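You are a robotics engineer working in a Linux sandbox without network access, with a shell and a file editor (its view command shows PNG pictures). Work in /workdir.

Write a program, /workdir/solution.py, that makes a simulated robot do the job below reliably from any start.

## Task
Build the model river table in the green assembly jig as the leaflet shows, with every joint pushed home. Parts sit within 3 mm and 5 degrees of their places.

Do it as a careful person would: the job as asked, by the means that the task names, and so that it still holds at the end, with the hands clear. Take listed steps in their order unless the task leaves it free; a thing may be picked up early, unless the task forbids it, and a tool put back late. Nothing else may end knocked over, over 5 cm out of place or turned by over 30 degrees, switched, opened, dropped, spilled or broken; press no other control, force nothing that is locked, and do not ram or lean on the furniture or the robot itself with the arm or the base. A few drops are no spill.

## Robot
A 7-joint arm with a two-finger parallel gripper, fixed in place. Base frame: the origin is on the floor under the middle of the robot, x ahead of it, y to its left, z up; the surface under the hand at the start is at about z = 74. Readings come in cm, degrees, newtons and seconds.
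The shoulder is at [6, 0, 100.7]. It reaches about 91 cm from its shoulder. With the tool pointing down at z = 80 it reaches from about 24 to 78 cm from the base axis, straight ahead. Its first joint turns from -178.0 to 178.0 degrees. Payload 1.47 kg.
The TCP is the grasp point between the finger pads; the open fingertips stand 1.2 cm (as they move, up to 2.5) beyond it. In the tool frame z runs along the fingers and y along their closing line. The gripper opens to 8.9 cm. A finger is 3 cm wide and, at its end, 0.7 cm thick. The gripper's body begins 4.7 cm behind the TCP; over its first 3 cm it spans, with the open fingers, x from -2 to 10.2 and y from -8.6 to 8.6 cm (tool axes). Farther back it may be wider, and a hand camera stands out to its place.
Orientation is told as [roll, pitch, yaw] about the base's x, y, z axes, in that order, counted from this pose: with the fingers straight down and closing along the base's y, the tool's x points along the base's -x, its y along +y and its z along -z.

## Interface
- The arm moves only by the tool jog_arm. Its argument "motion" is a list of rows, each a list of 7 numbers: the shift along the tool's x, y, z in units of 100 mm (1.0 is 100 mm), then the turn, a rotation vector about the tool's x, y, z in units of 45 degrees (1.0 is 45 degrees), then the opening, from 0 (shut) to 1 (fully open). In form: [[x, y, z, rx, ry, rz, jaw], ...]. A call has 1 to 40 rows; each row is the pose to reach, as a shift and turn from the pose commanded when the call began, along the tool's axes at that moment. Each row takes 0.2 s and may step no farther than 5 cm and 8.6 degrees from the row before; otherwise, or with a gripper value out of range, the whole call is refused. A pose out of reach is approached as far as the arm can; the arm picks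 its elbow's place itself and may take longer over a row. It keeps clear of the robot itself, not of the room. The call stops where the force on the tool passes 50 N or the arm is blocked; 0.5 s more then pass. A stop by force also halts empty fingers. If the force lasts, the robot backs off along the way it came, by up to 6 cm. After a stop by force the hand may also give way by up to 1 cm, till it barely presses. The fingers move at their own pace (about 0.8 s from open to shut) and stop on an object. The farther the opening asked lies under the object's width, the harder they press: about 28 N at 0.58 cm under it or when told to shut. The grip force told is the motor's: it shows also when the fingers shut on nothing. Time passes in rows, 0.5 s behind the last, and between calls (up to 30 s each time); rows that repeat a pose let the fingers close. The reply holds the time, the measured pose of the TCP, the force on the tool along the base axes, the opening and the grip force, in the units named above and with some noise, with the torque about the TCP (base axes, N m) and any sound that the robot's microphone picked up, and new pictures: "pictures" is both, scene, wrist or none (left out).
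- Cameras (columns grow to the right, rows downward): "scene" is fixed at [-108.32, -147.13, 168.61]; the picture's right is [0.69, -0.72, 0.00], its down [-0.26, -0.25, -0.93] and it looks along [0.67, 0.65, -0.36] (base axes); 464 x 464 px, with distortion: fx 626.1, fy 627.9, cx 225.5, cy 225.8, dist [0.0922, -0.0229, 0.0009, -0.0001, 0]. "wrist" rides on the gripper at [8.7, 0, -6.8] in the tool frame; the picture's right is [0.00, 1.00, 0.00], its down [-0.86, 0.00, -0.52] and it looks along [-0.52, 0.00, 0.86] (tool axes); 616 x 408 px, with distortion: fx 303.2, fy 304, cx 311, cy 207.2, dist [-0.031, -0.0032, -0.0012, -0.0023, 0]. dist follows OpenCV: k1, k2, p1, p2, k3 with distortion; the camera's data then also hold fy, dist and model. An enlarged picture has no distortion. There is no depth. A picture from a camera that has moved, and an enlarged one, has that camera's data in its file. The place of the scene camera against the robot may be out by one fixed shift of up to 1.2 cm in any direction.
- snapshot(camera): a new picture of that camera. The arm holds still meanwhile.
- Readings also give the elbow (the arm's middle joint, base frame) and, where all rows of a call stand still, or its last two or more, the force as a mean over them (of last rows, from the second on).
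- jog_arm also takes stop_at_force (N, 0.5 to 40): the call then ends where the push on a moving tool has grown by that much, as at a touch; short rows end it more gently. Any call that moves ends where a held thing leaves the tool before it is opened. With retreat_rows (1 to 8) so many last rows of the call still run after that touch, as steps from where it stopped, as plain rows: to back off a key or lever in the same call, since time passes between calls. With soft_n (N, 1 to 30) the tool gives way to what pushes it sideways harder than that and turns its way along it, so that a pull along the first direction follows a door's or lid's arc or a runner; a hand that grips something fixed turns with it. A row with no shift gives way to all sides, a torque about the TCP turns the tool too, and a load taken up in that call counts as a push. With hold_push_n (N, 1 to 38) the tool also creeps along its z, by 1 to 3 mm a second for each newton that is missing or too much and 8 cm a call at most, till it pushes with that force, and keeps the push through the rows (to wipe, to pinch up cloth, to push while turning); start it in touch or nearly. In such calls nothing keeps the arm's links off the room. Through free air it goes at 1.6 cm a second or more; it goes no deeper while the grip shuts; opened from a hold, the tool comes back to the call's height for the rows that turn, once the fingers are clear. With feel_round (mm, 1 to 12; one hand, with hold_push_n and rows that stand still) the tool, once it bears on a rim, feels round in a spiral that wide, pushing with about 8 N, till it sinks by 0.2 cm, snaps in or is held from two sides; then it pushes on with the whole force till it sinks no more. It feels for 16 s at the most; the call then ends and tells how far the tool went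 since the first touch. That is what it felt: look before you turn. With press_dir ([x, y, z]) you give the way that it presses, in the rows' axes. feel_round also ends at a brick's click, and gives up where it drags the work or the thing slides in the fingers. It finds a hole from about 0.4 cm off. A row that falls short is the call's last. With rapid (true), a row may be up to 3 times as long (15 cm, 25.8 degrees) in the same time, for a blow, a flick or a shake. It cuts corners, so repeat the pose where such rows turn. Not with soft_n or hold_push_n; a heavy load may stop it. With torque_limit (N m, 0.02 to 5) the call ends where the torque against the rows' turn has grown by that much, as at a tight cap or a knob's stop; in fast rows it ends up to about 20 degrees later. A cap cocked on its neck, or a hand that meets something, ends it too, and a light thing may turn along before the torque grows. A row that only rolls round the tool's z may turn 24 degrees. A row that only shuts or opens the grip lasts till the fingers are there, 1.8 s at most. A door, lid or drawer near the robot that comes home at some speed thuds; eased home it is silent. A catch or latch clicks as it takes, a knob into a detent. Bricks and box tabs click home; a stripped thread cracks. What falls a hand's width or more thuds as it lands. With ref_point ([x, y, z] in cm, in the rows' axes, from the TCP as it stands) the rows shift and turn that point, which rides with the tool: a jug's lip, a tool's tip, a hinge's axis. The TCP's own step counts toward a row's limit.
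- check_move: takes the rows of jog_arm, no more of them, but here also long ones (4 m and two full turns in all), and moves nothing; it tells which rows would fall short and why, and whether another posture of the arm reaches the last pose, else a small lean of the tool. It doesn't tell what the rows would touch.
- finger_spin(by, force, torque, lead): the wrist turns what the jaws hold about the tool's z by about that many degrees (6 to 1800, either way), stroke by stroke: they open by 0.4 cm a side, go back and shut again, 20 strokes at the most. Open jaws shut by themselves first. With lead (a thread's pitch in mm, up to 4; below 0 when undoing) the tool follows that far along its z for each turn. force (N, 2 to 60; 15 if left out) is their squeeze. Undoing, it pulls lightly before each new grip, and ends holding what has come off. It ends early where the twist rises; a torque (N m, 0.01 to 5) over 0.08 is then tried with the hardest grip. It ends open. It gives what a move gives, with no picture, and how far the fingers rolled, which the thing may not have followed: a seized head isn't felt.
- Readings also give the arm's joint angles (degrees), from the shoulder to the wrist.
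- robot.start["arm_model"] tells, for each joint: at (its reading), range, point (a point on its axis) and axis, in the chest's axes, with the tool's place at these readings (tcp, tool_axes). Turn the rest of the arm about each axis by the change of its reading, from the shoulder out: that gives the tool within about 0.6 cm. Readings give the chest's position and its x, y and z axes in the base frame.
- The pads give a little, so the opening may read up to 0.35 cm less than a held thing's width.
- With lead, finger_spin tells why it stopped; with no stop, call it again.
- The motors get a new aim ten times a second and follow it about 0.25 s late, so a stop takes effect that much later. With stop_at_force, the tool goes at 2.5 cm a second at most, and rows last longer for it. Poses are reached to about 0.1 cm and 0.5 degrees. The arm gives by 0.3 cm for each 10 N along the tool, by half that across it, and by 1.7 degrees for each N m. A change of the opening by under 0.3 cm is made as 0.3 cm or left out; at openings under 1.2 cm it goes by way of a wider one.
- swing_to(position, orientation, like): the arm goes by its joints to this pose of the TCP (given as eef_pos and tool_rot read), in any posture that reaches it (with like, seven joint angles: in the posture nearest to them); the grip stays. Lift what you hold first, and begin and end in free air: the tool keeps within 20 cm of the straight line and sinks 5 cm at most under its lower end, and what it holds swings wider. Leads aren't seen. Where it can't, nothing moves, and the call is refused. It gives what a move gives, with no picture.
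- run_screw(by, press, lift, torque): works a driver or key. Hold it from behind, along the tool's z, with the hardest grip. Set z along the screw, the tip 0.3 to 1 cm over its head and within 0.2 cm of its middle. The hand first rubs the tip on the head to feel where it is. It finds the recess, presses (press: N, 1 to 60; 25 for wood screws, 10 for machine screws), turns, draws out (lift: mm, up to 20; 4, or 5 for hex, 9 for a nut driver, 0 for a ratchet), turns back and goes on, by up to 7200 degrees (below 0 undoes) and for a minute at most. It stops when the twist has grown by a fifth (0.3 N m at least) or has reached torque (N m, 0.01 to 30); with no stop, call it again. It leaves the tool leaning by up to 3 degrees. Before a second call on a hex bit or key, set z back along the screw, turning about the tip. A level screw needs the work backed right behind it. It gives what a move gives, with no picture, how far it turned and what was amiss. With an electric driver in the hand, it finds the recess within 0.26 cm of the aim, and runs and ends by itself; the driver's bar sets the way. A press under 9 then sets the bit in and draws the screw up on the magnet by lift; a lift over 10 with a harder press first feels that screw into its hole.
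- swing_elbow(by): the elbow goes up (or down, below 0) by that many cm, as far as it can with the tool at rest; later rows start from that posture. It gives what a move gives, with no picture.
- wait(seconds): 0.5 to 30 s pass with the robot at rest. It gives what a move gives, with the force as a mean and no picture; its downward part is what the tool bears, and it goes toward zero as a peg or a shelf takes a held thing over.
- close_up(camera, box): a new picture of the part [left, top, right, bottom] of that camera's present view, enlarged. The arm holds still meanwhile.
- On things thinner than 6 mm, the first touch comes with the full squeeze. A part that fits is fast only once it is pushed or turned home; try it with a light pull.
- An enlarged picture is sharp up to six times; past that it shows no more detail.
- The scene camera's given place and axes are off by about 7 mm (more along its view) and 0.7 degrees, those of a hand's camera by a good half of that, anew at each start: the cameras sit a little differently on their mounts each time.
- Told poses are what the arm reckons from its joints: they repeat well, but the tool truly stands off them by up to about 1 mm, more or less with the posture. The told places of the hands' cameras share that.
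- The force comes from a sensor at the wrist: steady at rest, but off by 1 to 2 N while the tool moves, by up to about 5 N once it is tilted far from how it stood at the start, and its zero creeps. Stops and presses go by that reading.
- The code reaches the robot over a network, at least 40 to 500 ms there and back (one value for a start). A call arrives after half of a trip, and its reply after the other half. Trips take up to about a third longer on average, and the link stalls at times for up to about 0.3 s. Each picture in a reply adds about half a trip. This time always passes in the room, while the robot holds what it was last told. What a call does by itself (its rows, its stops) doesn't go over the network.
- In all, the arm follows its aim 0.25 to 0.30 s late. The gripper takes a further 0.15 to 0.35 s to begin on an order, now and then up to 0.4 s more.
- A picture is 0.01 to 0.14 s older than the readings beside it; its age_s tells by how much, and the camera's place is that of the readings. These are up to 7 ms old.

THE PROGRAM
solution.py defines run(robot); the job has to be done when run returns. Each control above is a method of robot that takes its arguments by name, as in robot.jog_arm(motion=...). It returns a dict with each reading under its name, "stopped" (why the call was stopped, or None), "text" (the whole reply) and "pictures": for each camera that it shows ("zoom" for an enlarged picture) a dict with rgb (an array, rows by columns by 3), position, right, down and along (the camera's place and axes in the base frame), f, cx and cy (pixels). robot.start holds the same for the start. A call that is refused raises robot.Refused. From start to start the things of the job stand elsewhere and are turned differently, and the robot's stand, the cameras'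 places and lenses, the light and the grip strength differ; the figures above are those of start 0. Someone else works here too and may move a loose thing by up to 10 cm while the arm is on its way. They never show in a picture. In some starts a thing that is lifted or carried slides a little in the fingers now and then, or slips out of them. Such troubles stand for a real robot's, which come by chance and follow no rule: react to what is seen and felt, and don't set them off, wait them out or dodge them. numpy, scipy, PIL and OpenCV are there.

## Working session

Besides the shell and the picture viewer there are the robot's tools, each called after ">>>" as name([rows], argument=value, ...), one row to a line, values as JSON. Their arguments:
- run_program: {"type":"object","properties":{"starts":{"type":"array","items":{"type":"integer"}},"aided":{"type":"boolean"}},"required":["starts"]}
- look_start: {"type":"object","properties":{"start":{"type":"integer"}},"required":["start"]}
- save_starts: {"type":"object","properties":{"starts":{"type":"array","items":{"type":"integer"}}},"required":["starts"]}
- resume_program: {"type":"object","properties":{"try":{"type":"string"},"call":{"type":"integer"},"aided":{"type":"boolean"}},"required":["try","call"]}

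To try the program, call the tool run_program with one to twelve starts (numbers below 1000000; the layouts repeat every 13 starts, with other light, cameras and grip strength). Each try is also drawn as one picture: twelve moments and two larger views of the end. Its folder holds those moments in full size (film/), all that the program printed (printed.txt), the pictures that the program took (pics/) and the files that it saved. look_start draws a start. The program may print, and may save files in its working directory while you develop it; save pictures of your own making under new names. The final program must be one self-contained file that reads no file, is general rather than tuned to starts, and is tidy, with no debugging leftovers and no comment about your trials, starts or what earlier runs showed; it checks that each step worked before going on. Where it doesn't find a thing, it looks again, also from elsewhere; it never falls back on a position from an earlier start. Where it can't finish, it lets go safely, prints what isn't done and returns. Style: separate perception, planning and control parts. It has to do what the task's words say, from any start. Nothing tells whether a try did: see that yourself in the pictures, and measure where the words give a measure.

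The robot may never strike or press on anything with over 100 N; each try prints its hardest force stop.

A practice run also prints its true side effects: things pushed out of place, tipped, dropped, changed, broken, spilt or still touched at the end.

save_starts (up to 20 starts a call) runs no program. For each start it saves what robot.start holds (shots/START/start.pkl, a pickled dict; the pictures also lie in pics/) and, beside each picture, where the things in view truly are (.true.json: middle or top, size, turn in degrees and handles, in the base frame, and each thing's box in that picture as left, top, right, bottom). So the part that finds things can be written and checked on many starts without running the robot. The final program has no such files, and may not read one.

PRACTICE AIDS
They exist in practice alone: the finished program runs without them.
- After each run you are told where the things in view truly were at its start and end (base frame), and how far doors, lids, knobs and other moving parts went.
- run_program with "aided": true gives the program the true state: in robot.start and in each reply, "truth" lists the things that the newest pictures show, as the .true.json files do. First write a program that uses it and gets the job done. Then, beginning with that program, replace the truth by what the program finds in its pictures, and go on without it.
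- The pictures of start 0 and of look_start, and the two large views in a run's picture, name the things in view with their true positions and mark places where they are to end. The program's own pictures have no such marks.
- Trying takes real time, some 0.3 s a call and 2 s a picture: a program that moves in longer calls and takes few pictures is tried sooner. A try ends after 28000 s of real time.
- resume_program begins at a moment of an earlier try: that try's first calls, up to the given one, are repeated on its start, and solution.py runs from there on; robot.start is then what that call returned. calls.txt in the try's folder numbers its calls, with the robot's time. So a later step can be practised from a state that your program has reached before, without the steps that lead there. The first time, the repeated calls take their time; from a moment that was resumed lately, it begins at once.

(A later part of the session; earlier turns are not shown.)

```bash
cd /workdir && cat src/60_arm.py src/65_eye.py src/70_hand.py
```

```text
# ======================================================================================
# Control
# ======================================================================================

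class Arm:
    """Sends moves to the robot and keeps track of the commanded pose, `aim`."""

    def __init__(self, robot):
        self.robot = robot
        self.kinematics = Kinematics(robot.start)
        self.reading = robot.start
        self.aim = self.pose
        self.opening = min(FULL_GAP, self.gap)

    @property
    def pose(self):
        rotation = Rotation.from_euler("xyz", self.reading["tool_rot"], degrees=True).as_matrix()
        return make_pose(self.reading["eef_pos"], rotation) @ FINGERS_DOWN

    @property
    def gap(self):
        return self.reading["finger_gap"]

    def call(self, control, **arguments):
        try:
            return control(**arguments)
        except self.robot.Refused as refusal:
            raise Trouble(f"the robot refused a call: {refusal}") from refusal

    def send(self, poses, **options):
        """One call, with a row for each pose. Tells whether it ran to its end."""
        back = invert(self.aim)
        rows = [np.r_[twist_of(back @ pose) / [10, 10, 10, 45, 45, 45], self.opening / FULL_GAP].tolist() for pose in poses]
        self.reading = self.call(self.robot.jog_arm, motion=rows, **{"pictures": "none", **options})
        distance, angle = difference(self.pose, poses[-1])
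        ended = not self.reading["stopped"] and distance < 1.5 and angle < 4
        self.aim = poses[-1] if ended else self.nearest_on([self.aim] + poses)
        ended or log("stopped:", self.reading["stopped"], distance, angle, self.reading["contact_force"], self.gap)
        return ended

    def nearest_on(self, poses):
        """A stopped call leaves the aim on the rows' line, as far along as the tool got."""
        line, reached = [pose for a, b in zip(poses, poses[1:]) for pose in [a] + between(a, b, 0.05, 0.5)], self.pose
        nearest = min(line, key=lambda pose: np.dot(difference(pose, reached), (1, 0.1)))
        return nearest if np.dot(difference(nearest, reached), (1, 0.1)) < 0.5 else reached

    def follow(self, poses, **options):
        """Goes through the poses, in as many calls as that takes."""
        batch = []
        for pose in poses:
            if len(batch) == 40 or (batch and difference(self.aim, pose)[1] > 150):
                if not self.send(batch, **options):
                    return False
                batch = []
            batch.append(pose)
        return self.send(batch, **options)

    def rest(self, rows=2, **options):
        return self.send([self.aim] * rows, **options)

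    def set_opening(self, gap):
        if gap != self.opening:
            self.opening = gap
            self.rest(1)
            self.rest(2)

    def swing(self, goal):
        """Goes by the joints, into the posture with the elbow above the line to the hand."""
        joints = self.kinematics.posture(goal)
        if joints is None:
            return False
        angles = Rotation.from_matrix((goal @ FINGERS_DOWN)[:3, :3]).as_euler("xyz", degrees=True)
        self.reading = self.call(self.robot.swing_to, position=goal[:3, 3].tolist(), orientation=angles.tolist(), like=joints.tolist())
        self.aim = self.pose if self.reading["stopped"] else goal
        return not self.reading["stopped"]

    def raise_elbow(self, allowed):
        """Rows let the elbow stray aside; beyond the allowed angle it is brought back. Tells whether nothing stopped that."""
        joints = self.kinematics.posture(self.aim)
        if joints is None or np.abs(wrap(joints - self.reading["joint angles"])).max() < allowed:
            return True
        np.abs(wrap(joints - self.reading["joint angles"])).max() > 40 and log("swing by", joints - self.reading["joint angles"])
        try:
            return self.swing(self.aim)
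        except Trouble:
            return True


class Eye:
    """Takes pictures with the hand camera and measures things in them."""

    def __init__(self, arm):
        self.arm = arm
        self.mount_error = np.eye(4)
        self.tint = bench_tint(self.shot(arm.robot.start["pictures"]["wrist"]))

    def shot(self, picture, enlarged=False):
        return Shot(picture, self.mount_error, self.arm.gap, enlarged)

    def look(self):
        self.arm.rest(3, pictures="wrist")
        return self.shot(self.arm.reading["pictures"]["wrist"])

    def enlarge(self, wide, pixel, factor):
        size = np.array(wide.rgb.shape[1::-1], float)
        corner = np.clip(pixel - size / factor / 2, 0, size - size / factor)
        reply = self.arm.call(self.arm.robot.close_up, camera="wrist", box=np.r_[corner, corner + size / factor].tolist())
        return self.shot(reply["pictures"]["zoom"], enlarged=True)

    def details(self, wide, points, most):
        """Enlarged pictures that between them show most of the points."""
        pixels, depth = wide.project(points)
        factor = np.clip(np.median(depth) / wide.focal[0] / 0.018, 2, 6)
        half = np.array(wide.rgb.shape[1::-1]) / factor / 2 * 0.92
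        shots, left = [], pixels
        while len(shots) < most and len(left) > 0.08 * len(pixels):
            middles = np.concatenate([left[::5] + half * offset for offset in ((0, 0), (0, 0.8), (0, -0.8), (0.8, 0), (-0.8, 0))])
            inside = (np.abs(left - middles[:, None]) < half).all(2)
            chosen = inside[inside.sum(1).argmax()]
            shots.append(self.enlarge(wide, (left[chosen].min(0) + left[chosen].max(0)) / 2, factor))
            left = left[~chosen]
        return shots

    def photograph(self, things, others, most=3, wide=None):
        """The present view, and enlarged pictures of what it shows of the things."""
        wide = wide or self.look()
        points = np.concatenate([carry(thing.pose, thing.kind.shape.points[visible_edges(thing.kind.shape, thing.pose, wide, occluding(others, thing))])
                                 for thing in things])
        return [wide] + (self.details(wide, points, most) if len(points) >= 8 else [])


class Hand:
    """Moves the hand, and the part in it, among the things on the bench."""
    STRETCH = 13                # rows of a long way after which the elbow and the hold are checked
    NUDGES = ((0, 0), (0, 0), (0.1, 0), (-0.1, 0), (0, 0.1), (0, -0.1), (0.17, 0.12), (-0.17, -0.12), (0.17, -0.12), (-0.17, 0.12))

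    def __init__(self, arm, eye, planner):
        self.arm, self.eye, self.planner, self.world = arm, eye, planner, planner.world
        self.held = None        # the part in the fingers,
        self.hold = None        # its pose in the tool's frame,
        self.width = 0.0        # its width between them,
        self.origin = None      # and the pose that it was taken from

    def move(self, poses, **options):
        """Tells whether the move ran to its end."""
        ended = self.arm.follow(poses, **options)
        self.check_hold(ended)
        return ended

    def line(self, goal, step, **options):
        return self.move(between(self.arm.aim, goal, step), **options)

    def check_hold(self, ended=True):
        if self.held is None:
            return
        if not ended:
            self.arm.rest(3)
        self.held.pose = self.arm.pose @ self.hold
        if self.arm.gap < 0.5 * self.width:
            thing, self.held = self.held, None
            thing.lost = True
            raise Trouble(f"the {thing.kind.name} slipped out of the fingers")

    def travel(self, goal):
        gap, load = (self.width, self.held.kind.shape.boxes.at(self.hold)) if self.held else (self.arm.opening, None)
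        route = self.planner.route(self.arm.aim, goal, gap, self.world.obstacles(self.held), load)
        if route is None:
            raise Trouble("there is no clear way")
        across, down = route
        for first in range(0, len(across), self.STRETCH):
            ended = self.move(across[first:first + self.STRETCH]) and self.arm.raise_elbow(15 if across[first + self.STRETCH:] else 2)
            self.check_hold(ended)
            if not ended:
                raise Trouble("a move was stopped on the way")
        if not self.move(down):
            raise Trouble("a move was stopped on the way down")

    def withdraw(self, distance=4.0):
        """Backs out along the fingers, or else straight up, as far as there is room."""
        start, obstacles = self.arm.aim, self.world.obstacles(self.held)
        ways = [between(start, goal, 1.0) for goal in (backed(start, distance), shift(z=distance) @ start, backed(start, distance / 2))]
        self.move(max(ways, key=lambda way: min(0.08, *(self.planner.room(pose, self.arm.gap, obstacles) for pose in way))))

    def take(self, thing, grip, opening):
        """Takes a part and lifts it a little."""
        arm, goal, name = self.arm, thing.pose @ grip.tool, thing.kind.name
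        arm.set_opening(opening)
        self.travel(backed(goal, 4))
        arrived = self.line(goal, 0.5, stop_at_force=8)
        fit = refit(thing, [self.eye.look()], self.world.others(thing), IN_PLACE, 0.4)
        log("at grip", name, grip.cost, opening, arrived, twist_of(invert(goal) @ arm.pose), fit.support, fit.weakest, twist_of(invert(thing.pose) @ fit.pose))
        if arrived and fit.sound:
            arm.set_opening(0)
            log("shut", arm.gap, grip.width, arm.reading["gripper_force"], arm.reading["contact_force"])
            if -0.45 < arm.gap - grip.width < opening - grip.width - 0.2:
                self.held, self.width, self.origin = thing, arm.gap, thing.pose
                self.hold = invert(arm.pose) @ thing.pose @ grip.settling
                self.line(shift(z=2.0) @ arm.aim, 0.5, stop_at_force=20)
                if self.measure_hold():
                    return
                self.line(goal, 0.3, stop_at_force=4)
                self.held = None
            arm.set_opening(opening)
        self.withdraw()
        thing.lost = True
        raise Trouble(f"the {name} is not where it was")

    def measure_hold(self):
        """Finds how the part sits in the fingers; tells whether the pictures showed it."""
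        thing, wide = self.held, self.eye.look()
        self.check_hold()
        thing.pose, others = wide.tool @ self.hold, self.world.others(thing)
        shots = self.eye.photograph([thing], others, wide=wide)
        fit = fit_held(thing, wide.tool, shots, others)
        keep("hold", thing, self.world, shots, fit)
        log("hold", twist_of(invert(wide.tool) @ fit.pose @ invert(self.hold)), fit.support, fit.weakest)
        if fit.sound:
            thing.pose, self.hold = fit.pose, invert(wide.tool) @ fit.pose
        return fit.sound

    def lower(self, poses, force, step=0.15):
        """Takes the held part through the poses, till it meets something."""
        tools = [self.arm.aim] + [pose @ invert(self.hold) for pose in poses]
        return self.move([tool for a, b in zip(tools, tools[1:]) for tool in between(a, b, step, 0.5)], stop_at_force=force)

    def release(self):
        thing, obstacles = self.held, self.world.obstacles(self.held)
        self.held = None
        self.arm.set_opening(self.planner.opening(self.arm.aim, self.width, obstacles, (0.9, 0.6, 0.45)) or self.width + 0.6)
        self.withdraw()
        return thing

    def confirm_hold(self, step, seat):
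        if not (self.measure_hold() and self.planner.can_fit(step, seat, invert(self.hold), self.width, self.world.obstacles(self.held), -0.1)):
            raise Trouble(f"the {step.kind.name} has shifted in the fingers")

    def insert(self, step, seat):
        """Takes the held part to its joint, puts it in and lets it go."""
        self.travel(self.world.target(step, seat, step.entry + 2.0) @ invert(self.hold))
        if not (self.start_wedge if step.kind is WEDGE else self.sink)(step, seat):
            raise Trouble(f"the {step.kind.name} does not go into its joint")
        self.held.step, self.held.seat = step, seat
        if step.spread:
            self.lower([shift(*self.world.outward(step) * step.spread) @ seat], 4, 0.1)
            self.arm.rest(3)
            log("spread", twist_of(invert(self.world.jig.pose) @ self.arm.pose @ self.hold), self.arm.reading["contact_force"])
            self.held.pose = shift(*self.world.outward(step) * min(step.spread, 0.08)) @ seat
        if self.world.lean and len(self.world.fitted(WALNUT)) == 2:
            self.world.set_lean(0.0)
            self.lower([self.held.seat], 6, 0.1)
        self.release()

    def sink(self, step, seat):
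        """Lowers the held part into its joint; where it meets the rim, it tries again a little aside."""
        world = self.world
        for nudge in self.NUDGES:
            self.confirm_hold(step, seat)
            lowest = release_height(step, invert(self.hold), self.width)
            aside = shift(*world.jig.pose[:3, :2] @ nudge)
            way = [aside @ pose for pose in world.way_in(step, seat, lowest - step.overtravel)]
            self.lower(way[:1], 5, 0.5)
            self.arm.rest(2)
            log("hover", nudge, twist_of(invert(way[0]) @ self.arm.pose @ self.hold))
            self.lower(way[1:], 4)
            height = self.height_over(seat) - lowest
            log("down", height, twist_of(invert(way[-1]) @ self.held.pose), self.arm.reading["contact_force"])
            if height > 0.15 and self.measure_hold():
                height = self.height_over(seat) - lowest
            if 0.15 < height < min(0.9, step.entry - 0.3):
                self.lower([shift(z=-height - step.overtravel) @ self.held.pose], step.push, 0.1)
                height = self.height_over(seat) - lowest
                log("pushed", height, twist_of(invert(way[-1]) @ self.held.pose), self.arm.reading["contact_force"])
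            if height < min(0.9, step.entry - 0.3):
                self.held.pose = shift(z=-lowest) @ self.held.pose
                return True
            self.lower([pose for pose in way[::-1] if pose[2, 3] > self.held.pose[2, 3] + 0.2] + [shift(z=0.7) @ way[0]], 15, 0.4)
        return False

    def start_wedge(self, step, seat):
        """Lowers a wedge along the leg's face till its tip is just past the floor of the leg's notch.

        Deeper down the stiff fingers would force the joint open; so it is let go there and pressed afterwards.
        """
        world, outward, sideways = self.world, 0.01, [0, 0, 0.05, -0.05, 0.1, -0.1, 0.15, -0.15]
        while sideways and outward < 0.25:
            self.confirm_hold(step, seat)
            aside = world.outward(step) * outward + world.jig.pose[:3, 1] * sideways[0]
            over = shift(*aside) @ shift(z=step.entry + 0.5) @ world.target(step, seat)
            self.lower([over], 5, 0.5)
            self.trim(over)
            start = self.arm.aim
            log("wedge over", outward, sideways[0], twist_of(invert(world.jig.pose) @ self.arm.pose @ self.hold), self.arm.reading["contact_force"])
            ended = self.line(shift(z=0.5 - self.height_over(seat)) @ start, 0.15, stop_at_force=3)
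            self.arm.rest(3)
            log("wedge down", ended, twist_of(invert(world.jig.pose) @ self.arm.pose @ self.hold), self.arm.reading["contact_force"])
            if ended:
                return True
            if self.height_over(seat) < 1.5:
                outward += 0.05
            else:
                sideways.pop(0)
            self.line(shift(z=1.0) @ start, 0.4)
        return False

    def trim(self, pose):
        """Brings the held part's lower end exactly to where this pose has it.

        The arm stops only on a grid of poses; leaning the part a little shifts that grid against its end.
        """
        trials = []
        for direction in (None, 0, 180, 90, 270, 45, 225, 135, 315, 22, 202, 112, 292):
            lean = np.eye(4) if direction is None else turn(*0.5 * turn(z=direction)[:3, 0])
            self.move([pose @ lean @ invert(self.hold)] * 3)
            trials.append((np.linalg.norm(self.held.pose[:2, 3] - pose[:2, 3]), self.arm.pose))
            if trials[-1][0] < 0.025:
                break
        log("trim", np.array([trial[0] for trial in trials]))
        self.move([min(trials, key=lambda trial: trial[0])[1]] * 3)

    def height_over(self, seat):
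        return self.held.middle[2] - carry(seat, self.held.kind.shape.centre)[2]

    def set_down(self, pose):
        self.travel(shift(z=2.0) @ pose @ invert(self.hold))
        self.measure_hold()
        self.lower([shift(z=1.5) @ pose], 5, 0.5)
        self.lower([shift(z=-0.2) @ pose], 4)
        self.held.pose = pose
        self.release()

    def press(self, thing):
        """Presses a fitted part home with the shut fingers, where it stands highest."""
        tops, homes = (carry(pose, thing.step.pads) for pose in (thing.pose, thing.seat))
        for pad in np.argsort(homes[:, 2] - tops[:, 2]):
            height, tool = tops[pad, 2] - homes[pad, 2], self.planner.choose_press(thing, tops[pad])
            if height > 0.12 and tool is not None:
                self.arm.set_opening(0)
                self.travel(shift(z=1.5) @ tool)
                self.line(shift(z=-height - thing.step.overtravel - 0.1) @ tool, 0.1, stop_at_force=thing.step.push)
                log("pressed", height, self.arm.pose[2, 3] - tool[2, 3], self.arm.reading["contact_force"])
                self.line(shift(z=3) @ tool, 0.5)
```

```bash
cd /workdir && cat src/75_scout.py src/80_job.py; cat dev/x_dev.py dev/x_state.py dev/x_drop.py dev/mk.sh dev/mkd.sh
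```

```text
class Scout:
    """Takes the camera to where it can see things, and keeps the world's record of them true."""
    ON_THE_BENCH = {FOOT: 2, RAIL: 1, STRETCHER: 1, BEARER: 2, WALNUT: 2, RIVER: 1, HOLDER: 1}
    UNCALIBRATED = (1, 1, 0.3, 0.3, 0.3, 5)
    SAFE_HEIGHT = BENCH + 39

    def __init__(self, hand):
        self.hand, self.arm, self.eye, self.planner, self.world = hand, hand.arm, hand.eye, hand.planner, hand.world

    def overview(self, azimuth, radius=55):
        """A picture from high above the bench, in this direction from the shoulder."""
        point = carry(shift(*self.arm.kinematics.shoulder[:2], BENCH) @ turn(z=azimuth), (radius, -10, 0))
        goal = view_pose(point, 51, azimuth - 90, 15)
        if self.arm.aim[2, 3] < self.SAFE_HEIGHT - 0.5:
            self.hand.travel(goal)
        elif not self.arm.swing(goal):
            raise Trouble("a move was stopped on the way")
        return self.eye.look()

    def overviews(self, radius=55, offsets=range(-54, 73, 18)):
        azimuth = self.arm.kinematics.polar(self.world.jig.pose)[1]
        return [self.overview(azimuth + offset, radius) for offset in offsets]

    def find_jig(self):
        start = self.arm.kinematics.polar(self.arm.aim)[1]
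        for offset in (0, 25, -25, 50, -50, 75, -75, 100, -100):
            shot = self.overview(start + offset)
            found = identify(PlanView([shot], self.eye.tint, shot.eye, 45), {JIG: 1}, [], self.UNCALIBRATED)
            if found:
                return found[0]
        raise Trouble("the jig is nowhere to be seen")

    def survey(self):
        """Finds the jig, the leaflet and the parts, and measures how the camera sits on the hand."""
        arm, world, eye = self.arm, self.world, self.eye
        arm.set_opening(FULL_GAP)
        self.hand.line(shift(z=max(0, self.SAFE_HEIGHT - arm.aim[2, 3])) @ arm.aim, 3.0)
        jig = world.jig = self.find_jig()
        shots = self.overviews()
        plan = PlanView(shots, eye.tint, jig.middle, 72)
        jig.pose = (identify(plan, {JIG: 1}, [], self.UNCALIBRATED) or [jig])[0].pose
        jig.pose = max(jig.pose, jig.pose @ turn(z=180), key=lambda pose: pose[:2, 1] @ jig.middle[:2])
        jig.pose = shift(z=JIG_PLATE) @ resting(jig.pose)
        world.things = [jig] + find_leaflet(plan, jig.pose)
        self.take_stock(plan, self.UNCALIBRATED)
        self.calibrate()
        for shot in shots:
            shot.pose = shot.told @ eye.mount_error
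        for thing in world.others(jig):
            if thing.kind not in (LEG, WEDGE):
                thing.pose = resting(fit_flat(thing, resting(thing.pose), nearest_shots(shots, thing.middle, 3), [], 1.2).pose)
        world.things = [thing for thing in world.things if thing.kind not in (LEG, WEDGE)]
        self.take_stock(plan, ON_BENCH)
        for radius in (65, 42):
            if self.missing():
                plan.shots += self.overviews(radius, range(-81, 100, 18))
                self.take_stock(plan, ON_BENCH)
        if self.missing():
            raise Trouble("not found: " + ", ".join(kind.name for kind in self.missing()))
        world.clutter = find_clutter(plan, world.things)
        world.set_bounds()

    def missing(self):
        counts = {kind: count - len(self.world.loose(kind)) for kind, count in self.ON_THE_BENCH.items()}
        return {kind: count for kind, count in counts.items() if count}

    def take_stock(self, plan, leeway):
        world = self.world
        world.things += identify(plan, self.missing(), world.things, leeway)
        if world.loose(HOLDER) and not world.loose(LEG):
            world.things += holder_contents(plan.shots, world.loose(HOLDER)[0], self.eye.tint)

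    def calibrate(self):
        """Looks at the jig's four screws from all round, with the jig now to the left and now to the right."""
        jig, eye, views = self.world.jig, self.eye, []
        azimuth, screws = self.arm.kinematics.polar(jig.pose)[1], carry(jig.pose, JIG_SCREWS)
        for turned, distance in ((0, 24), (27, 28), (-14, 22)):
            for yaw, pitch, ahead, aside in ((45, 0, 0, 10), (45, 15, -4, -10), (135, 22, 0, -10), (135, -10, 3, 10),
                                             (225, 22, -4, 10), (225, -10, 3, -10), (315, 0, 3, -10), (315, 15, 0, 10)):
                point = jig.pose[:3, 3] + carry(turn(z=azimuth + yaw + turned), (ahead, aside, 0))
                if self.visit(view_pose(point, distance, azimuth + yaw + turned, pitch)):
                    wide = eye.look()
                    shots = [(eye.enlarge(wide, wide.project(screws[screw])[0], 6), screw) for screw in np.nonzero(wide.sees(screws))[0]]
                    crosses = [(shot, screw, screw_cross(shot, screws[screw], eye.tint)) for shot, screw in shots]
                    views.append([cross for cross in crosses if cross[2] is not None])
            if sum(map(len, views)) >= 20:
                mount_error, pose, misses = calibrate(views, jig.pose)
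                log("calibration", [len(view) for view in views], twist_of(mount_error), twist_of(pose), np.percentile(misses, [50, 80, 100]))
                if (misses < 0.04).sum() >= 19:
                    eye.mount_error, jig.pose, jig.seat = mount_error, pose, pose
                    return
        raise Trouble("the camera could not be measured against the jig")

    def visit(self, pose):
        """Goes to a view pose, if there is room there and a way to it, and spreads the fingers so that they hide little."""
        arm, obstacles = self.arm, self.world.obstacles()
        if (pose is None or min(self.planner.room(pose, gap, obstacles) for gap in (arm.opening, FULL_GAP)) < 0.5
                or not self.planner.route(arm.aim, pose, arm.opening, obstacles)):
            return False
        self.hand.travel(pose)
        arm.set_opening(FULL_GAP)
        return True

    def sight(self, thing, grip):
        """Measures a loose part closely, from above the grip that is meant for it."""
        goal, others = thing.pose @ grip.tool, self.world.others(thing)
        poses = [self.planner.raised(backed(goal, back), goal[2, 3] + height) for back, height in ((4, 8), (8, 12), (12, 17))]
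        if not (any(self.visit(raised[0]) for raised in poses if raised) or any(map(self.visit, self.planner.best_views(thing, 3)))):
            raise Trouble(f"there is no view of the {thing.kind.name}")
        shots = self.eye.photograph([thing], others)
        fit = fit_loose(thing, shots, others)
        keep("sight", thing, self.world, shots, fit)
        log("sight", thing.kind.name, twist_of(invert(thing.pose) @ fit.pose), fit.support, fit.weakest)
        if not fit.sound:
            thing.lost = True
            raise Trouble(f"the {thing.kind.name} is not where it was")
        thing.pose = fit.pose

    def photograph(self, things, poses):
        return [shot for pose in poses if self.visit(pose) for shot in self.eye.photograph(things, self.world.others())]

    def inspect(self, things):
        """Measures fitted parts, a single one from two sides, several from four; in doubt it looks again."""
        world = self.world
        corners = np.concatenate([thing.boxes.corners() for thing in things])
        middle, size = (corners.min(0) + corners.max(0)) / 2, np.ptp(corners, axis=0).max()
        outer = carry(invert(world.jig.pose), middle)[0]
        views = (((-40, -25), (35, -30), (145, -30), (220, -25)) if len(things) > 1 else ((225, -5), (140, -15)) if outer > 3
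                 else ((-45, -5), (40, -15)) if outer < -3 else ((-55, -5), (235, -15)))
        shots = self.photograph(things, [self.planner.viewpoint(middle, 15 + 0.4 * size, pitch, heading(world.jig.pose[:3, 0]) + facing)
                                         for facing, pitch in views])
        if world.lean or (world.fitted(WALNUT) and not world.fitted(RIVER)):
            self.measure_lean(shots)
        fits = []
        for thing in things:
            fit, seen = fit_in_place(thing, shots, world.others(thing)), shots
            if not shows_home(fit, thing) or fit.spread[:3].max() > 0.06:
                log("doubt", thing.kind.name, twist_of(invert(thing.seat) @ fit.pose), fit.support, fit.weakest, fit.seen, fit.spread)
                seen = shots + self.photograph([thing], self.planner.best_views(thing, 2))
                fit = fit_in_place(thing, seen, world.others(thing))
            keep("inspect", thing, world, seen, fit)
            log("inspect", thing.kind.name, twist_of(invert(world.jig.pose) @ fit.pose @ invert(thing.seat) @ world.jig.pose @ shift(*(thing.step.seat @ shift(*thing.kind.shape.centre))[:3, 3])) - np.r_[(thing.step.seat @ shift(*thing.kind.shape.centre))[:3, 3], 0, 0, 0], fit.support, fit.weakest, fit.seen, fit.spread[:3].max())
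            fits.append(fit)
        return fits

    def measure_lean(self, shots):
        """Finds from the bearers how far the trestle has tipped."""
        world, bearers, trials = self.world, self.world.fitted(BEARER), []
        for lean in (0, -2, 2, -4, 4):
            world.set_lean(lean)
            fits = [refit(bearer, shots, world.others(bearer), IN_PLACE, 0.4) for bearer in bearers]
            trials.append((sum(fit.support * fit.weakest for fit in fits), fits))
        fits = max(trials, key=lambda trial: trial[0])[1]
        rises = [np.sign(fit.pose[:3, 0] @ world.jig.pose[:3, 1]) * fit.pose[:3, 0] @ world.jig.pose[:3, 2] for fit in fits if fit.sound]
        world.set_lean(np.degrees(np.mean(rises)) if rises and len(world.fitted(WALNUT)) == 1 else 0.0)
        log("lean", world.lean, np.degrees(rises), np.array([trial[0] for trial in trials]))
        for bearer, fit in zip(bearers, fits):
            bearer.pose = fit.pose if fit.sound else bearer.pose

    def search(self, thing):
        """Looks for a lost thing round where it was last, then over the whole bench."""
        world = self.world
        self.look_round(thing.middle)
        for radius in (55, 40, 68):
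            if thing.lost:
                shots = self.overviews(radius, range(-81, 100, 18))
                space = SpaceView(shots, self.eye.tint, thing.kind.material, world.others(thing), world.jig.middle, 72, 0.7)
                for score, pose in space.places(thing.kind.shape)[:1]:
                    log("overview", radius, score, twist_of(pose))
                    if score > 0.4:
                        self.look_round(carry(pose, thing.kind.shape.centre))
        if thing.lost:
            raise Trouble(f"the {thing.kind.name} is nowhere to be seen")

    def look_round(self, point):
        """Looks at a place from all sides, for whatever is lost."""
        point = np.r_[point[:2], BENCH + 2]
        azimuth = self.arm.kinematics.polar(shift(*point))[1]
        views = ((60, 0), (110, 22), (170, -5), (240, 5), (290, -5), (360, -10))
        shots = [self.eye.look() for turned, pitch in views if self.visit(self.planner.viewpoint(point, 35, pitch, azimuth + turned))]
        self.check_loose(shots, point)
        for thing in sorted(self.world.things, key=lambda thing: thing.kind is not HOLDER):
            if thing.lost:
                self.recognise(thing, shots, point)

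    def recognise(self, thing, shots, point):
        """If the pictures seem to show a lost thing near the point, it is measured from close by."""
        world, others = self.world, self.world.others(thing)
        places = SpaceView(shots, self.eye.tint, thing.kind.material, others, point, 25, 0.4).places(thing.kind.shape)
        fits = fit_anyhow(thing, places, shots, others)
        keep("search", thing, world, shots, fits[0] if fits else Fit(thing.pose))
        log("search", thing.kind.name, len(shots), [round(place[0], 2) for place in places[:1]], np.array([fit.support for fit in fits[:8]]))
        if not fits or fits[0].support < 0.4:
            return
        found = Thing(thing.kind, fits[0].pose)
        world.things.append(found)
        try:
            shots = self.photograph([found], self.planner.best_views(found, 3))
        finally:
            world.things.remove(found)
        fit = max((fit_loose(Thing(thing.kind, fit.pose), shots, others) for fit in fits[:6]), key=lambda fit: fit.support)
        keep("found", thing, world, shots, fit)
        log("found", twist_of(fit.pose @ shift(*thing.kind.shape.centre)), fit.pose[2, :3], fit.support, fit.weakest)
        if fit.sound:
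            world.put(thing, fit.pose)

    def check_loose(self, shots, point):
        """Loose things near the point may have been knocked: those that the pictures don't show are lost."""
        for thing in self.world.others():
            if thing.seat is None and thing.kind is not LEAFLET and thing.boxes.gap_to(Boxes.spanning([[point, point]]), 18) < 18:
                fit = fit_loose(thing, shots, self.world.others(thing))
                log("loose", thing.kind.name, fit.support, fit.weakest, fit.seen, difference(fit.pose, thing.pose)[0])
                thing.lost = is_missing(fit)
                thing.pose = fit.pose if fit.sound else thing.pose


# ======================================================================================
# The job
# ======================================================================================

class Job:
    """Works through the leaflet; after a setback it looks again and goes on from what it finds."""
    SETBACKS = 25
    MOVES = 8                   # of one part from place to place on the bench

    def __init__(self, robot):
        self.world = World()
        arm = Arm(robot)
        self.planner = Planner(arm.kinematics, self.world)
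        self.hand = Hand(arm, Eye(arm), self.planner)
        self.scout = Scout(self.hand)
        self.review_due = False     # all fitted parts have to be looked over before the work goes on

    def build(self):
        """Tells whether the table was finished."""
        for _ in range(self.SETBACKS):
            try:
                while self.advance():
                    checkpoint(self)
                return True
            except Trouble as trouble:
                print(f"Setback: {trouble}.")
                checkpoint(self)
        return False

    def advance(self):
        """Does the next thing that is due; tells whether there was one."""
        world, steps = self.world, self.world.open_steps()
        lost = [thing for thing in world.things if thing.lost]
        if world.area is None:
            self.scout.survey()
        elif self.hand.held:
            self.put_away()
        elif lost:
            self.scout.search(lost[0])
        elif steps and (seated := world.find_seated()):
            thing, thing.step, thing.seat = seated
            self.review_due = True
        elif self.review_due and world.fitted():
            self.secure(world.fitted())
            self.review_due = False
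        elif not steps:
            return False
        elif thing := self.planner.hemmed_in():
            self.relocate(thing)
        else:
            self.fit(steps[0])
        return True

    def fit(self, step):
        """Fits a part for the step, or else moves what has to be moved before it can."""
        world, planner = self.world, self.planner
        parts = sorted(world.loose(step.kind), key=lambda thing: planner.kinematics.polar(thing.pose)[0])
        for thing in parts:
            if choice := planner.choose_grip(thing, step):
                log("==== step", self.world.steps.index(step), step.kind.name, "t", self.hand.arm.reading["time_s"])
                self.scout.sight(thing, choice[0])
                if choice := planner.choose_grip(thing, step):
                    grip, opening, seat = choice
                    self.hand.take(thing, grip, opening)
                    self.review_due = True
                    self.hand.insert(step, seat)
                    self.secure([thing] + (world.fitted(BEARER) if step.kind is WALNUT else []))
                    self.review_due = step.kind in (WEDGE, BEARER, RIVER) and (step.kind is WEDGE or not world.loose(step.kind))
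                    return
        for thing in parts:
            if planner.choose_clasp(thing):
                return self.relocate(thing)
        for thing in parts:
            if neighbour := planner.in_the_way(thing):
                return self.relocate(neighbour, away_from=[thing])
        raise Trouble(f"the hand can't get at the {step.kind.name}")

    def relocate(self, thing, away_from=()):
        log("==== relocate", thing.kind.name, "t", self.hand.arm.reading["time_s"])
        thing.moves += 1
        self.scout.sight(thing, self.planner.choose_clasp(thing)[0])
        clasp = self.planner.choose_clasp(thing)
        if clasp is None or thing.moves > self.MOVES:
            raise Trouble(f"the {thing.kind.name} can't be brought to where it can be taken")
        log("clasp", clasp[0].cost, clasp[1], (thing.pose @ clasp[0].tool)[:3, 2], clasp[0].tool[:3, 3])
        self.hand.take(thing, *clasp)
        self.put_away(away_from)

    def put_away(self, away_from=()):
        """Sets the held part down where it can be taken for its step."""
        hand = self.hand
        spot = self.planner.choose_spot(hand.held, hand.hold, hand.width, away_from)
        log("spot", None if spot is None else twist_of(spot))
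        hand.set_down(hand.origin if spot is None else spot)

    def secure(self, things):
        """Checks that fitted parts are home, presses those that stand proud, and gives up those that are out."""
        for thing, fit in zip(things, self.scout.inspect(things)):
            for presses_left in (2, 1, 0):
                if fit.sound:
                    thing.pose = fit.pose
                if not (fit.sound and presses_left and stands_proud(thing)):
                    break
                self.hand.press(thing)
                fit, = self.scout.inspect([thing])
            if is_missing(fit) or not is_home(thing):
                self.world.loosen(thing)
                thing.lost = not fit.sound
                raise Trouble(f"the {thing.kind.name} is not in its seat")


_N = [0, 0]
def log(*a):
    print(*[round(float(x), 2) if isinstance(x, (float, np.floating)) else x for x in a])
def keep(tag, thing, world, shots, fit):
    _N[0] += 1
    if tag == 'inspect' and shots is _LAST[0]: shots = _LAST[1]
    else: _LAST[:] = [shots, _N[0]]
    dump(dict(thing=thing, pose=fit.pose, world=world, shots=shots), f'k{_N[0]:03d}_{tag}_{thing.kind.name.replace(" ", "")}.pkl', world)
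    print(f'[k{_N[0]}]', end=' ')
_LAST = [None, 0]
_CALLS = [0]
class Counting:
    def __init__(self, robot): self._r = robot
    def __getattr__(self, n):
        v = getattr(self._r, n)
        if n in ('jog_arm', 'swing_to', 'close_up', 'snapshot', 'check_move', 'wait'):
            def f(**k):
                r = v(**k)
                _CALLS[0] += 1
                return r
            return f
        return v
def checkpoint(job):
    dump(job, f'c{_CALLS[0]:04d}.pkl', job.world, job.hand.arm.robot)
    print(f'[c{_CALLS[0]}]')
RESUME = None
def run(robot):
    robot = Counting(robot)
    if RESUME:
        job = undump(RESUME, robot); job.hand.arm.reading = robot.start; _CALLS[0] = int(RESUME[-8:-4])
    else:
        job = Job(robot)
    Job.SETBACKS = 6
    try:
        print('RESULT', job.build(), 'open', [s.kind.name for s in job.world.open_steps()], 'cpu', round(time.process_time()))
    except Exception:
        print(traceback.format_exc()[-1500:])


import pickle, os, sys, time, traceback, types
np.set_printoptions(precision=2, suppress=True, linewidth=200)
KINDS = {k.name: k for k in (FOOT, RAIL, LEG, STRETCHER, WEDGE, BEARER, WALNUT, RIVER, JIG, HOLDER, LEAFLET)}
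_G = globals()
class _P(pickle.Pickler):
    def persistent_id(self, o):
        if isinstance(o, Kind): return ('kind', o.name)
        if o is getattr(self, 'robot', self): return ('robot',)
        if isinstance(o, type) and _G.get(o.__name__) is o and o.__module__ == _G['__name__']: return ('class', o.__name__)
        if isinstance(o, Step): return ('step', self.steps.index(o))
        if isinstance(o, dict) and 'eef_pos' in o: return ('reading', [(k, v) for k, v in o.items() if k in ('eef_pos', 'tool_rot', 'finger_gap', 'time_s', 'contact_force')])
        if isinstance(o, Shot): return ('shot', {k: v for k, v in vars(o).items() if k != '_blurred'})
class _U(pickle.Unpickler):
    def persistent_load(self, i):
        if i[0] == 'shot':
            s = Shot.__new__(Shot); s.__dict__.update(i[1]); s._blurred = {}; return s
        return {'kind': lambda: KINDS[i[1]], 'robot': lambda: self.robot, 'class': lambda: _G[i[1]], 'step': lambda: self.steps[i[1]], 'reading': lambda: dict(i[1])}[i[0]]()
def dump(obj, f, world, robot=None):
    with open(f, 'wb') as h:
        p = _P(h); p.steps = world.steps
        if robot is not None: p.robot = robot
        p.dump(obj)
def undump(f, robot=None):
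    u = _U(open(f, 'rb')); u.robot = robot; u.steps = leaflet_steps(); return u.load()
DROPS = {}   # step index -> share of the way
_insert, _move = Hand.insert, Hand.move
def _drop_insert(self, step, seat):
    k = self.world.steps.index(step)
    done = self.world.__dict__.setdefault('dropped', set())
    if k in DROPS and k not in done:
        done.add(k)
        goal = self.world.target(step, seat, step.entry + 2.0) @ invert(self.hold)
        across, down = self.planner.route(self.arm.aim, goal, self.width, self.world.obstacles(self.held), self.held.kind.shape.boxes.at(self.hold))
        way = across + down
        way = way[:max(1, int(len(way) * DROPS[k]))]
        self.arm.follow(way[:-1]) if len(way) > 1 else None
        self.arm.opening = self.width + 1.0
        self.arm.follow([way[-1]] * 4)
        print('DROPPED', step.kind.name, 'at', (self.arm.pose @ self.hold @ shift(*step.kind.shape.centre))[:3, 3])
        self.arm.set_opening(0)
        self.check_hold(False)
    return _insert(self, step, seat)
Hand.insert = _drop_insert
#!/bin/bash
# mk.sh [checkpoint]
cd /workdir; dev/build.sh dev/x_state.py dev/x_dev.py
[ -n "$1" ] && sed -i "s#^RESUME = None#RESUME = '/workdir/runs/$1.pkl'#" solution.py
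grep -n '^RESUME' solution.py
#!/bin/bash
# mkd.sh DROPS [checkpoint]
cd /workdir; dev/build.sh dev/x_state.py dev/x_dev.py dev/x_drop.py
sed -i "s/^DROPS = {}/DROPS = {$1}/; s/Job.SETBACKS = 6/Job.SETBACKS = 10/" solution.py
[ -n "$2" ] && sed -i "s#^RESUME = None#RESUME = '/workdir/runs/$2.pkl'#" solution.py
grep -n '^RESUME\|^DROPS' solution.py
```

```bash
cd /workdir && grep -H -A0 "wedge over\|wedge down\|^trim\|inspect wedge\|pressed" runs/02[3-7]*/printed.txt | cut -c1-190 | head -90
```

```text
runs/024_start2/printed.txt:trim [0.04 0.04 0.05 0.05 0.03 0.01]
runs/024_start2/printed.txt:wedge over 0.01 0 [ 10.68  -0.11   8.24   4.72   0.21 179.89] [-0.3, -0.2, 0.4]
runs/024_start2/printed.txt:wedge down True [ 10.65  -0.14   5.24   4.72   0.21 179.89] [-0.5, -0.2, 0.6]
runs/024_start2/printed.txt:[k33] inspect wedge [-0.01 -0.05 -0.14  0.93  0.49 -2.03] 0.61 0.32 22.7 0.05
--
runs/024_start2/printed.txt:[k37] inspect wedge [ 0.01 -0.03 -0.12  0.15  0.73 -0.94] 0.74 0.62 42.3 0.02
--
runs/024_start2/printed.txt:trim [0.03 0.05 0.03 0.07 0.05 0.04 0.05 0.06 0.01]
runs/024_start2/printed.txt:wedge over 0.01 0 [-10.73  -0.04   8.24   0.39  -3.62  -0.17] [-0.2, -0.2, 0.0]
runs/024_start2/printed.txt:wedge down True [-10.72  -0.05   5.24   0.39  -3.62  -0.17] [0.6, -0.5, 0.2]
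runs/024_start2/printed.txt:[k41] inspect wedge [ 0.02 -0.13  0.13  1.03  0.16  0.13] 0.57 0.42 24.3 0.04
--
runs/024_start2/printed.txt:[k45] inspect wedge [-0.15 -0.01 -0.09 -0.13 -0.34 -1.26] 0.6 0.47 44.8 0.02
runs/024_start2/printed.txt:[k46] inspect wedge [ 0.03 -0.12  0.04  1.37  0.4   1.12] 0.78 0.52 49.8 0.02
--
runs/024_start2/printed.txt:[k63] inspect wedge [-0.06 -0.   -0.12 -0.84 -0.55 -0.81] 0.71 0.28 21.0 0.04
runs/024_start2/printed.txt:[k64] inspect wedge [-0.01 -0.08 -0.1   1.49  0.5   1.36] 0.86 0.64 13.3 0.06
--
runs/024_start2/printed.txt:[k89] inspect wedge [-0.14 -0.04 -0.12 -0.06 -1.38 -0.62] 0.81 0.66 23.5 0.02
--
runs/024_start2/printed.txt:[k90] inspect wedge [ 0.1   0.1  -0.11  0.83  1.35  0.71] 0.78 0.62 24.8 0.03
--
runs/025_start1/printed.txt:trim [0.05 0.05 0.06 0.04 0.01]
runs/025_start1/printed.txt:wedge over 0.01 0 [ 10.71  -0.03   8.29   6.22  -0.06 179.71] [-0.3, -0.1, 0.0]
runs/025_start1/printed.txt:wedge down True [ 10.73   0.     5.23   6.22  -0.06 179.71] [-0.5, 0.5, 0.0]
runs/025_start1/printed.txt:[k31] inspect wedge [-0.    0.   -0.32 -0.09 -1.14 -2.33] 0.67 0.26 23.0 0.06
--
runs/025_start1/printed.txt:[k35] inspect wedge [ 0.02  0.02 -0.34 -0.26 -0.65 -2.2 ] 0.63 0.58 44.3 0.02
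--
runs/025_start1/printed.txt:trim [0.04 0.02]
runs/025_start1/printed.txt:wedge over 0.01 0 [-10.66   0.17   8.23   0.51  -3.53  -0.41] [-0.5, 0.1, 0.0]
runs/025_start1/printed.txt:wedge down True [-10.64   0.18   5.27   0.51  -3.63  -0.41] [-0.5, -0.6, 0.2]
runs/025_start1/printed.txt:[k43] inspect wedge [-0.03  0.21  0.18  1.45 -0.29 -0.12] 0.51 0.3 24.8 0.04
runs/025_start1/printed.txt:pressed 0.18 -0.15 [-0.6, -0.1, 0.1]
runs/025_start1/printed.txt:[k44] inspect wedge [ 0.09  0.08 -0.09 -0.93 -0.08 -2.37] 0.7 0.45 23.9 0.04
--
runs/025_start1/printed.txt:[k48] inspect wedge [-0.12  0.04 -0.3  -0.97 -0.88 -1.78] 0.65 0.41 42.3 0.02
runs/025_start1/printed.txt:[k49] inspect wedge [ 0.03  0.15 -0.09 -0.08  0.2  -1.75] 0.65 0.48 42.0 0.02
--
runs/025_start1/printed.txt:[k64] inspect wedge [-0.09  0.1  -0.31 -0.61 -0.84 -1.69] 0.73 0.43 21.0 0.03
runs/025_start1/printed.txt:[k65] inspect wedge [ 0.02  0.11 -0.11  0.    0.67 -1.45] 0.68 0.41 19.2 0.04
--
runs/025_start1/printed.txt:[k90] inspect wedge [-0.13  0.11 -0.32 -0.99 -0.51 -1.51] 0.76 0.3 26.1 0.03
--
runs/025_start1/printed.txt:[k91] inspect wedge [ 0.1   0.16 -0.07 -0.15  1.58 -1.98] 0.67 0.49 26.6 0.02
--
runs/025_start3/printed.txt:trim [0.02]
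runs/025_start3/printed.txt:wedge over 0.01 0 [ 10.65  -0.04   8.22   5.15   0.07 179.86] [-0.1, 0.1, 0.1]
runs/025_start3/printed.txt:wedge down True [ 10.64   0.01   5.29   5.15   0.07 179.86] [-0.2, 0.4, -0.1]
runs/025_start3/printed.txt:[k28] inspect wedge [-0.03  0.1  -0.15  0.95  0.01 -2.29] 0.72 0.37 23.8 0.05
--
runs/025_start3/printed.txt:[k32] inspect wedge [-0.05 -0.01 -0.22  1.16  0.18 -2.36] 0.62 0.37 46.4 0.02
--
runs/025_start3/printed.txt:trim [0.04 0.09 0.03 0.01]
runs/025_start3/printed.txt:wedge over 0.01 0 [-10.71   0.     8.26  -0.27  -2.98  -0.16] [0.1, 0.3, 0.6]
runs/025_start3/printed.txt:wedge down True [-10.68  -0.05   5.26  -0.27  -2.98  -0.16] [0.3, -0.1, 0.8]
runs/025_start3/printed.txt:[k36] inspect wedge [ 0.05 -0.01  0.01 -0.28  0.88  0.05] 0.48 0.37 24.1 0.04
--
runs/025_start3/printed.txt:[k40] inspect wedge [-0.16  0.09 -0.13  0.52 -1.08 -1.57] 0.66 0.38 44.8 0.02
runs/025_start3/printed.txt:[k41] inspect wedge [ 0.04  0.04 -0.   -1.91  1.42  0.5 ] 0.62 0.4 43.5 0.02
--
runs/025_start3/printed.txt:[k59] inspect wedge [-0.12  0.08 -0.16  0.38 -1.08 -1.51] 0.48 0.32 33.0 0.03
runs/025_start3/printed.txt:[k60] inspect wedge [ 0.05 -0.03 -0.07 -1.37  1.28  0.02] 0.86 0.69 19.2 0.03
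--
runs/027_start7/printed.txt:trim [0.03 0.02]
runs/027_start7/printed.txt:wedge over 0.01 0 [ 10.68  -0.07   8.27   5.64   0.69 179.83] [-0.2, 1.2, 0.3]
runs/027_start7/printed.txt:wedge down True [ 10.68  -0.07   5.32   5.64   0.69 179.83] [-0.3, 1.4, 0.1]
--
runs/027_start7/printed.txt:[k35] inspect wedge [ 0.03  0.02 -0.45  0.21 -0.37 -0.42] 0.7 0.38 41.5 0.05
--
runs/027_start7/printed.txt:[k42] inspect wedge [-0.02  0.03 -0.47  0.69 -0.07 -0.38] 0.66 0.49 30.4 0.02
```

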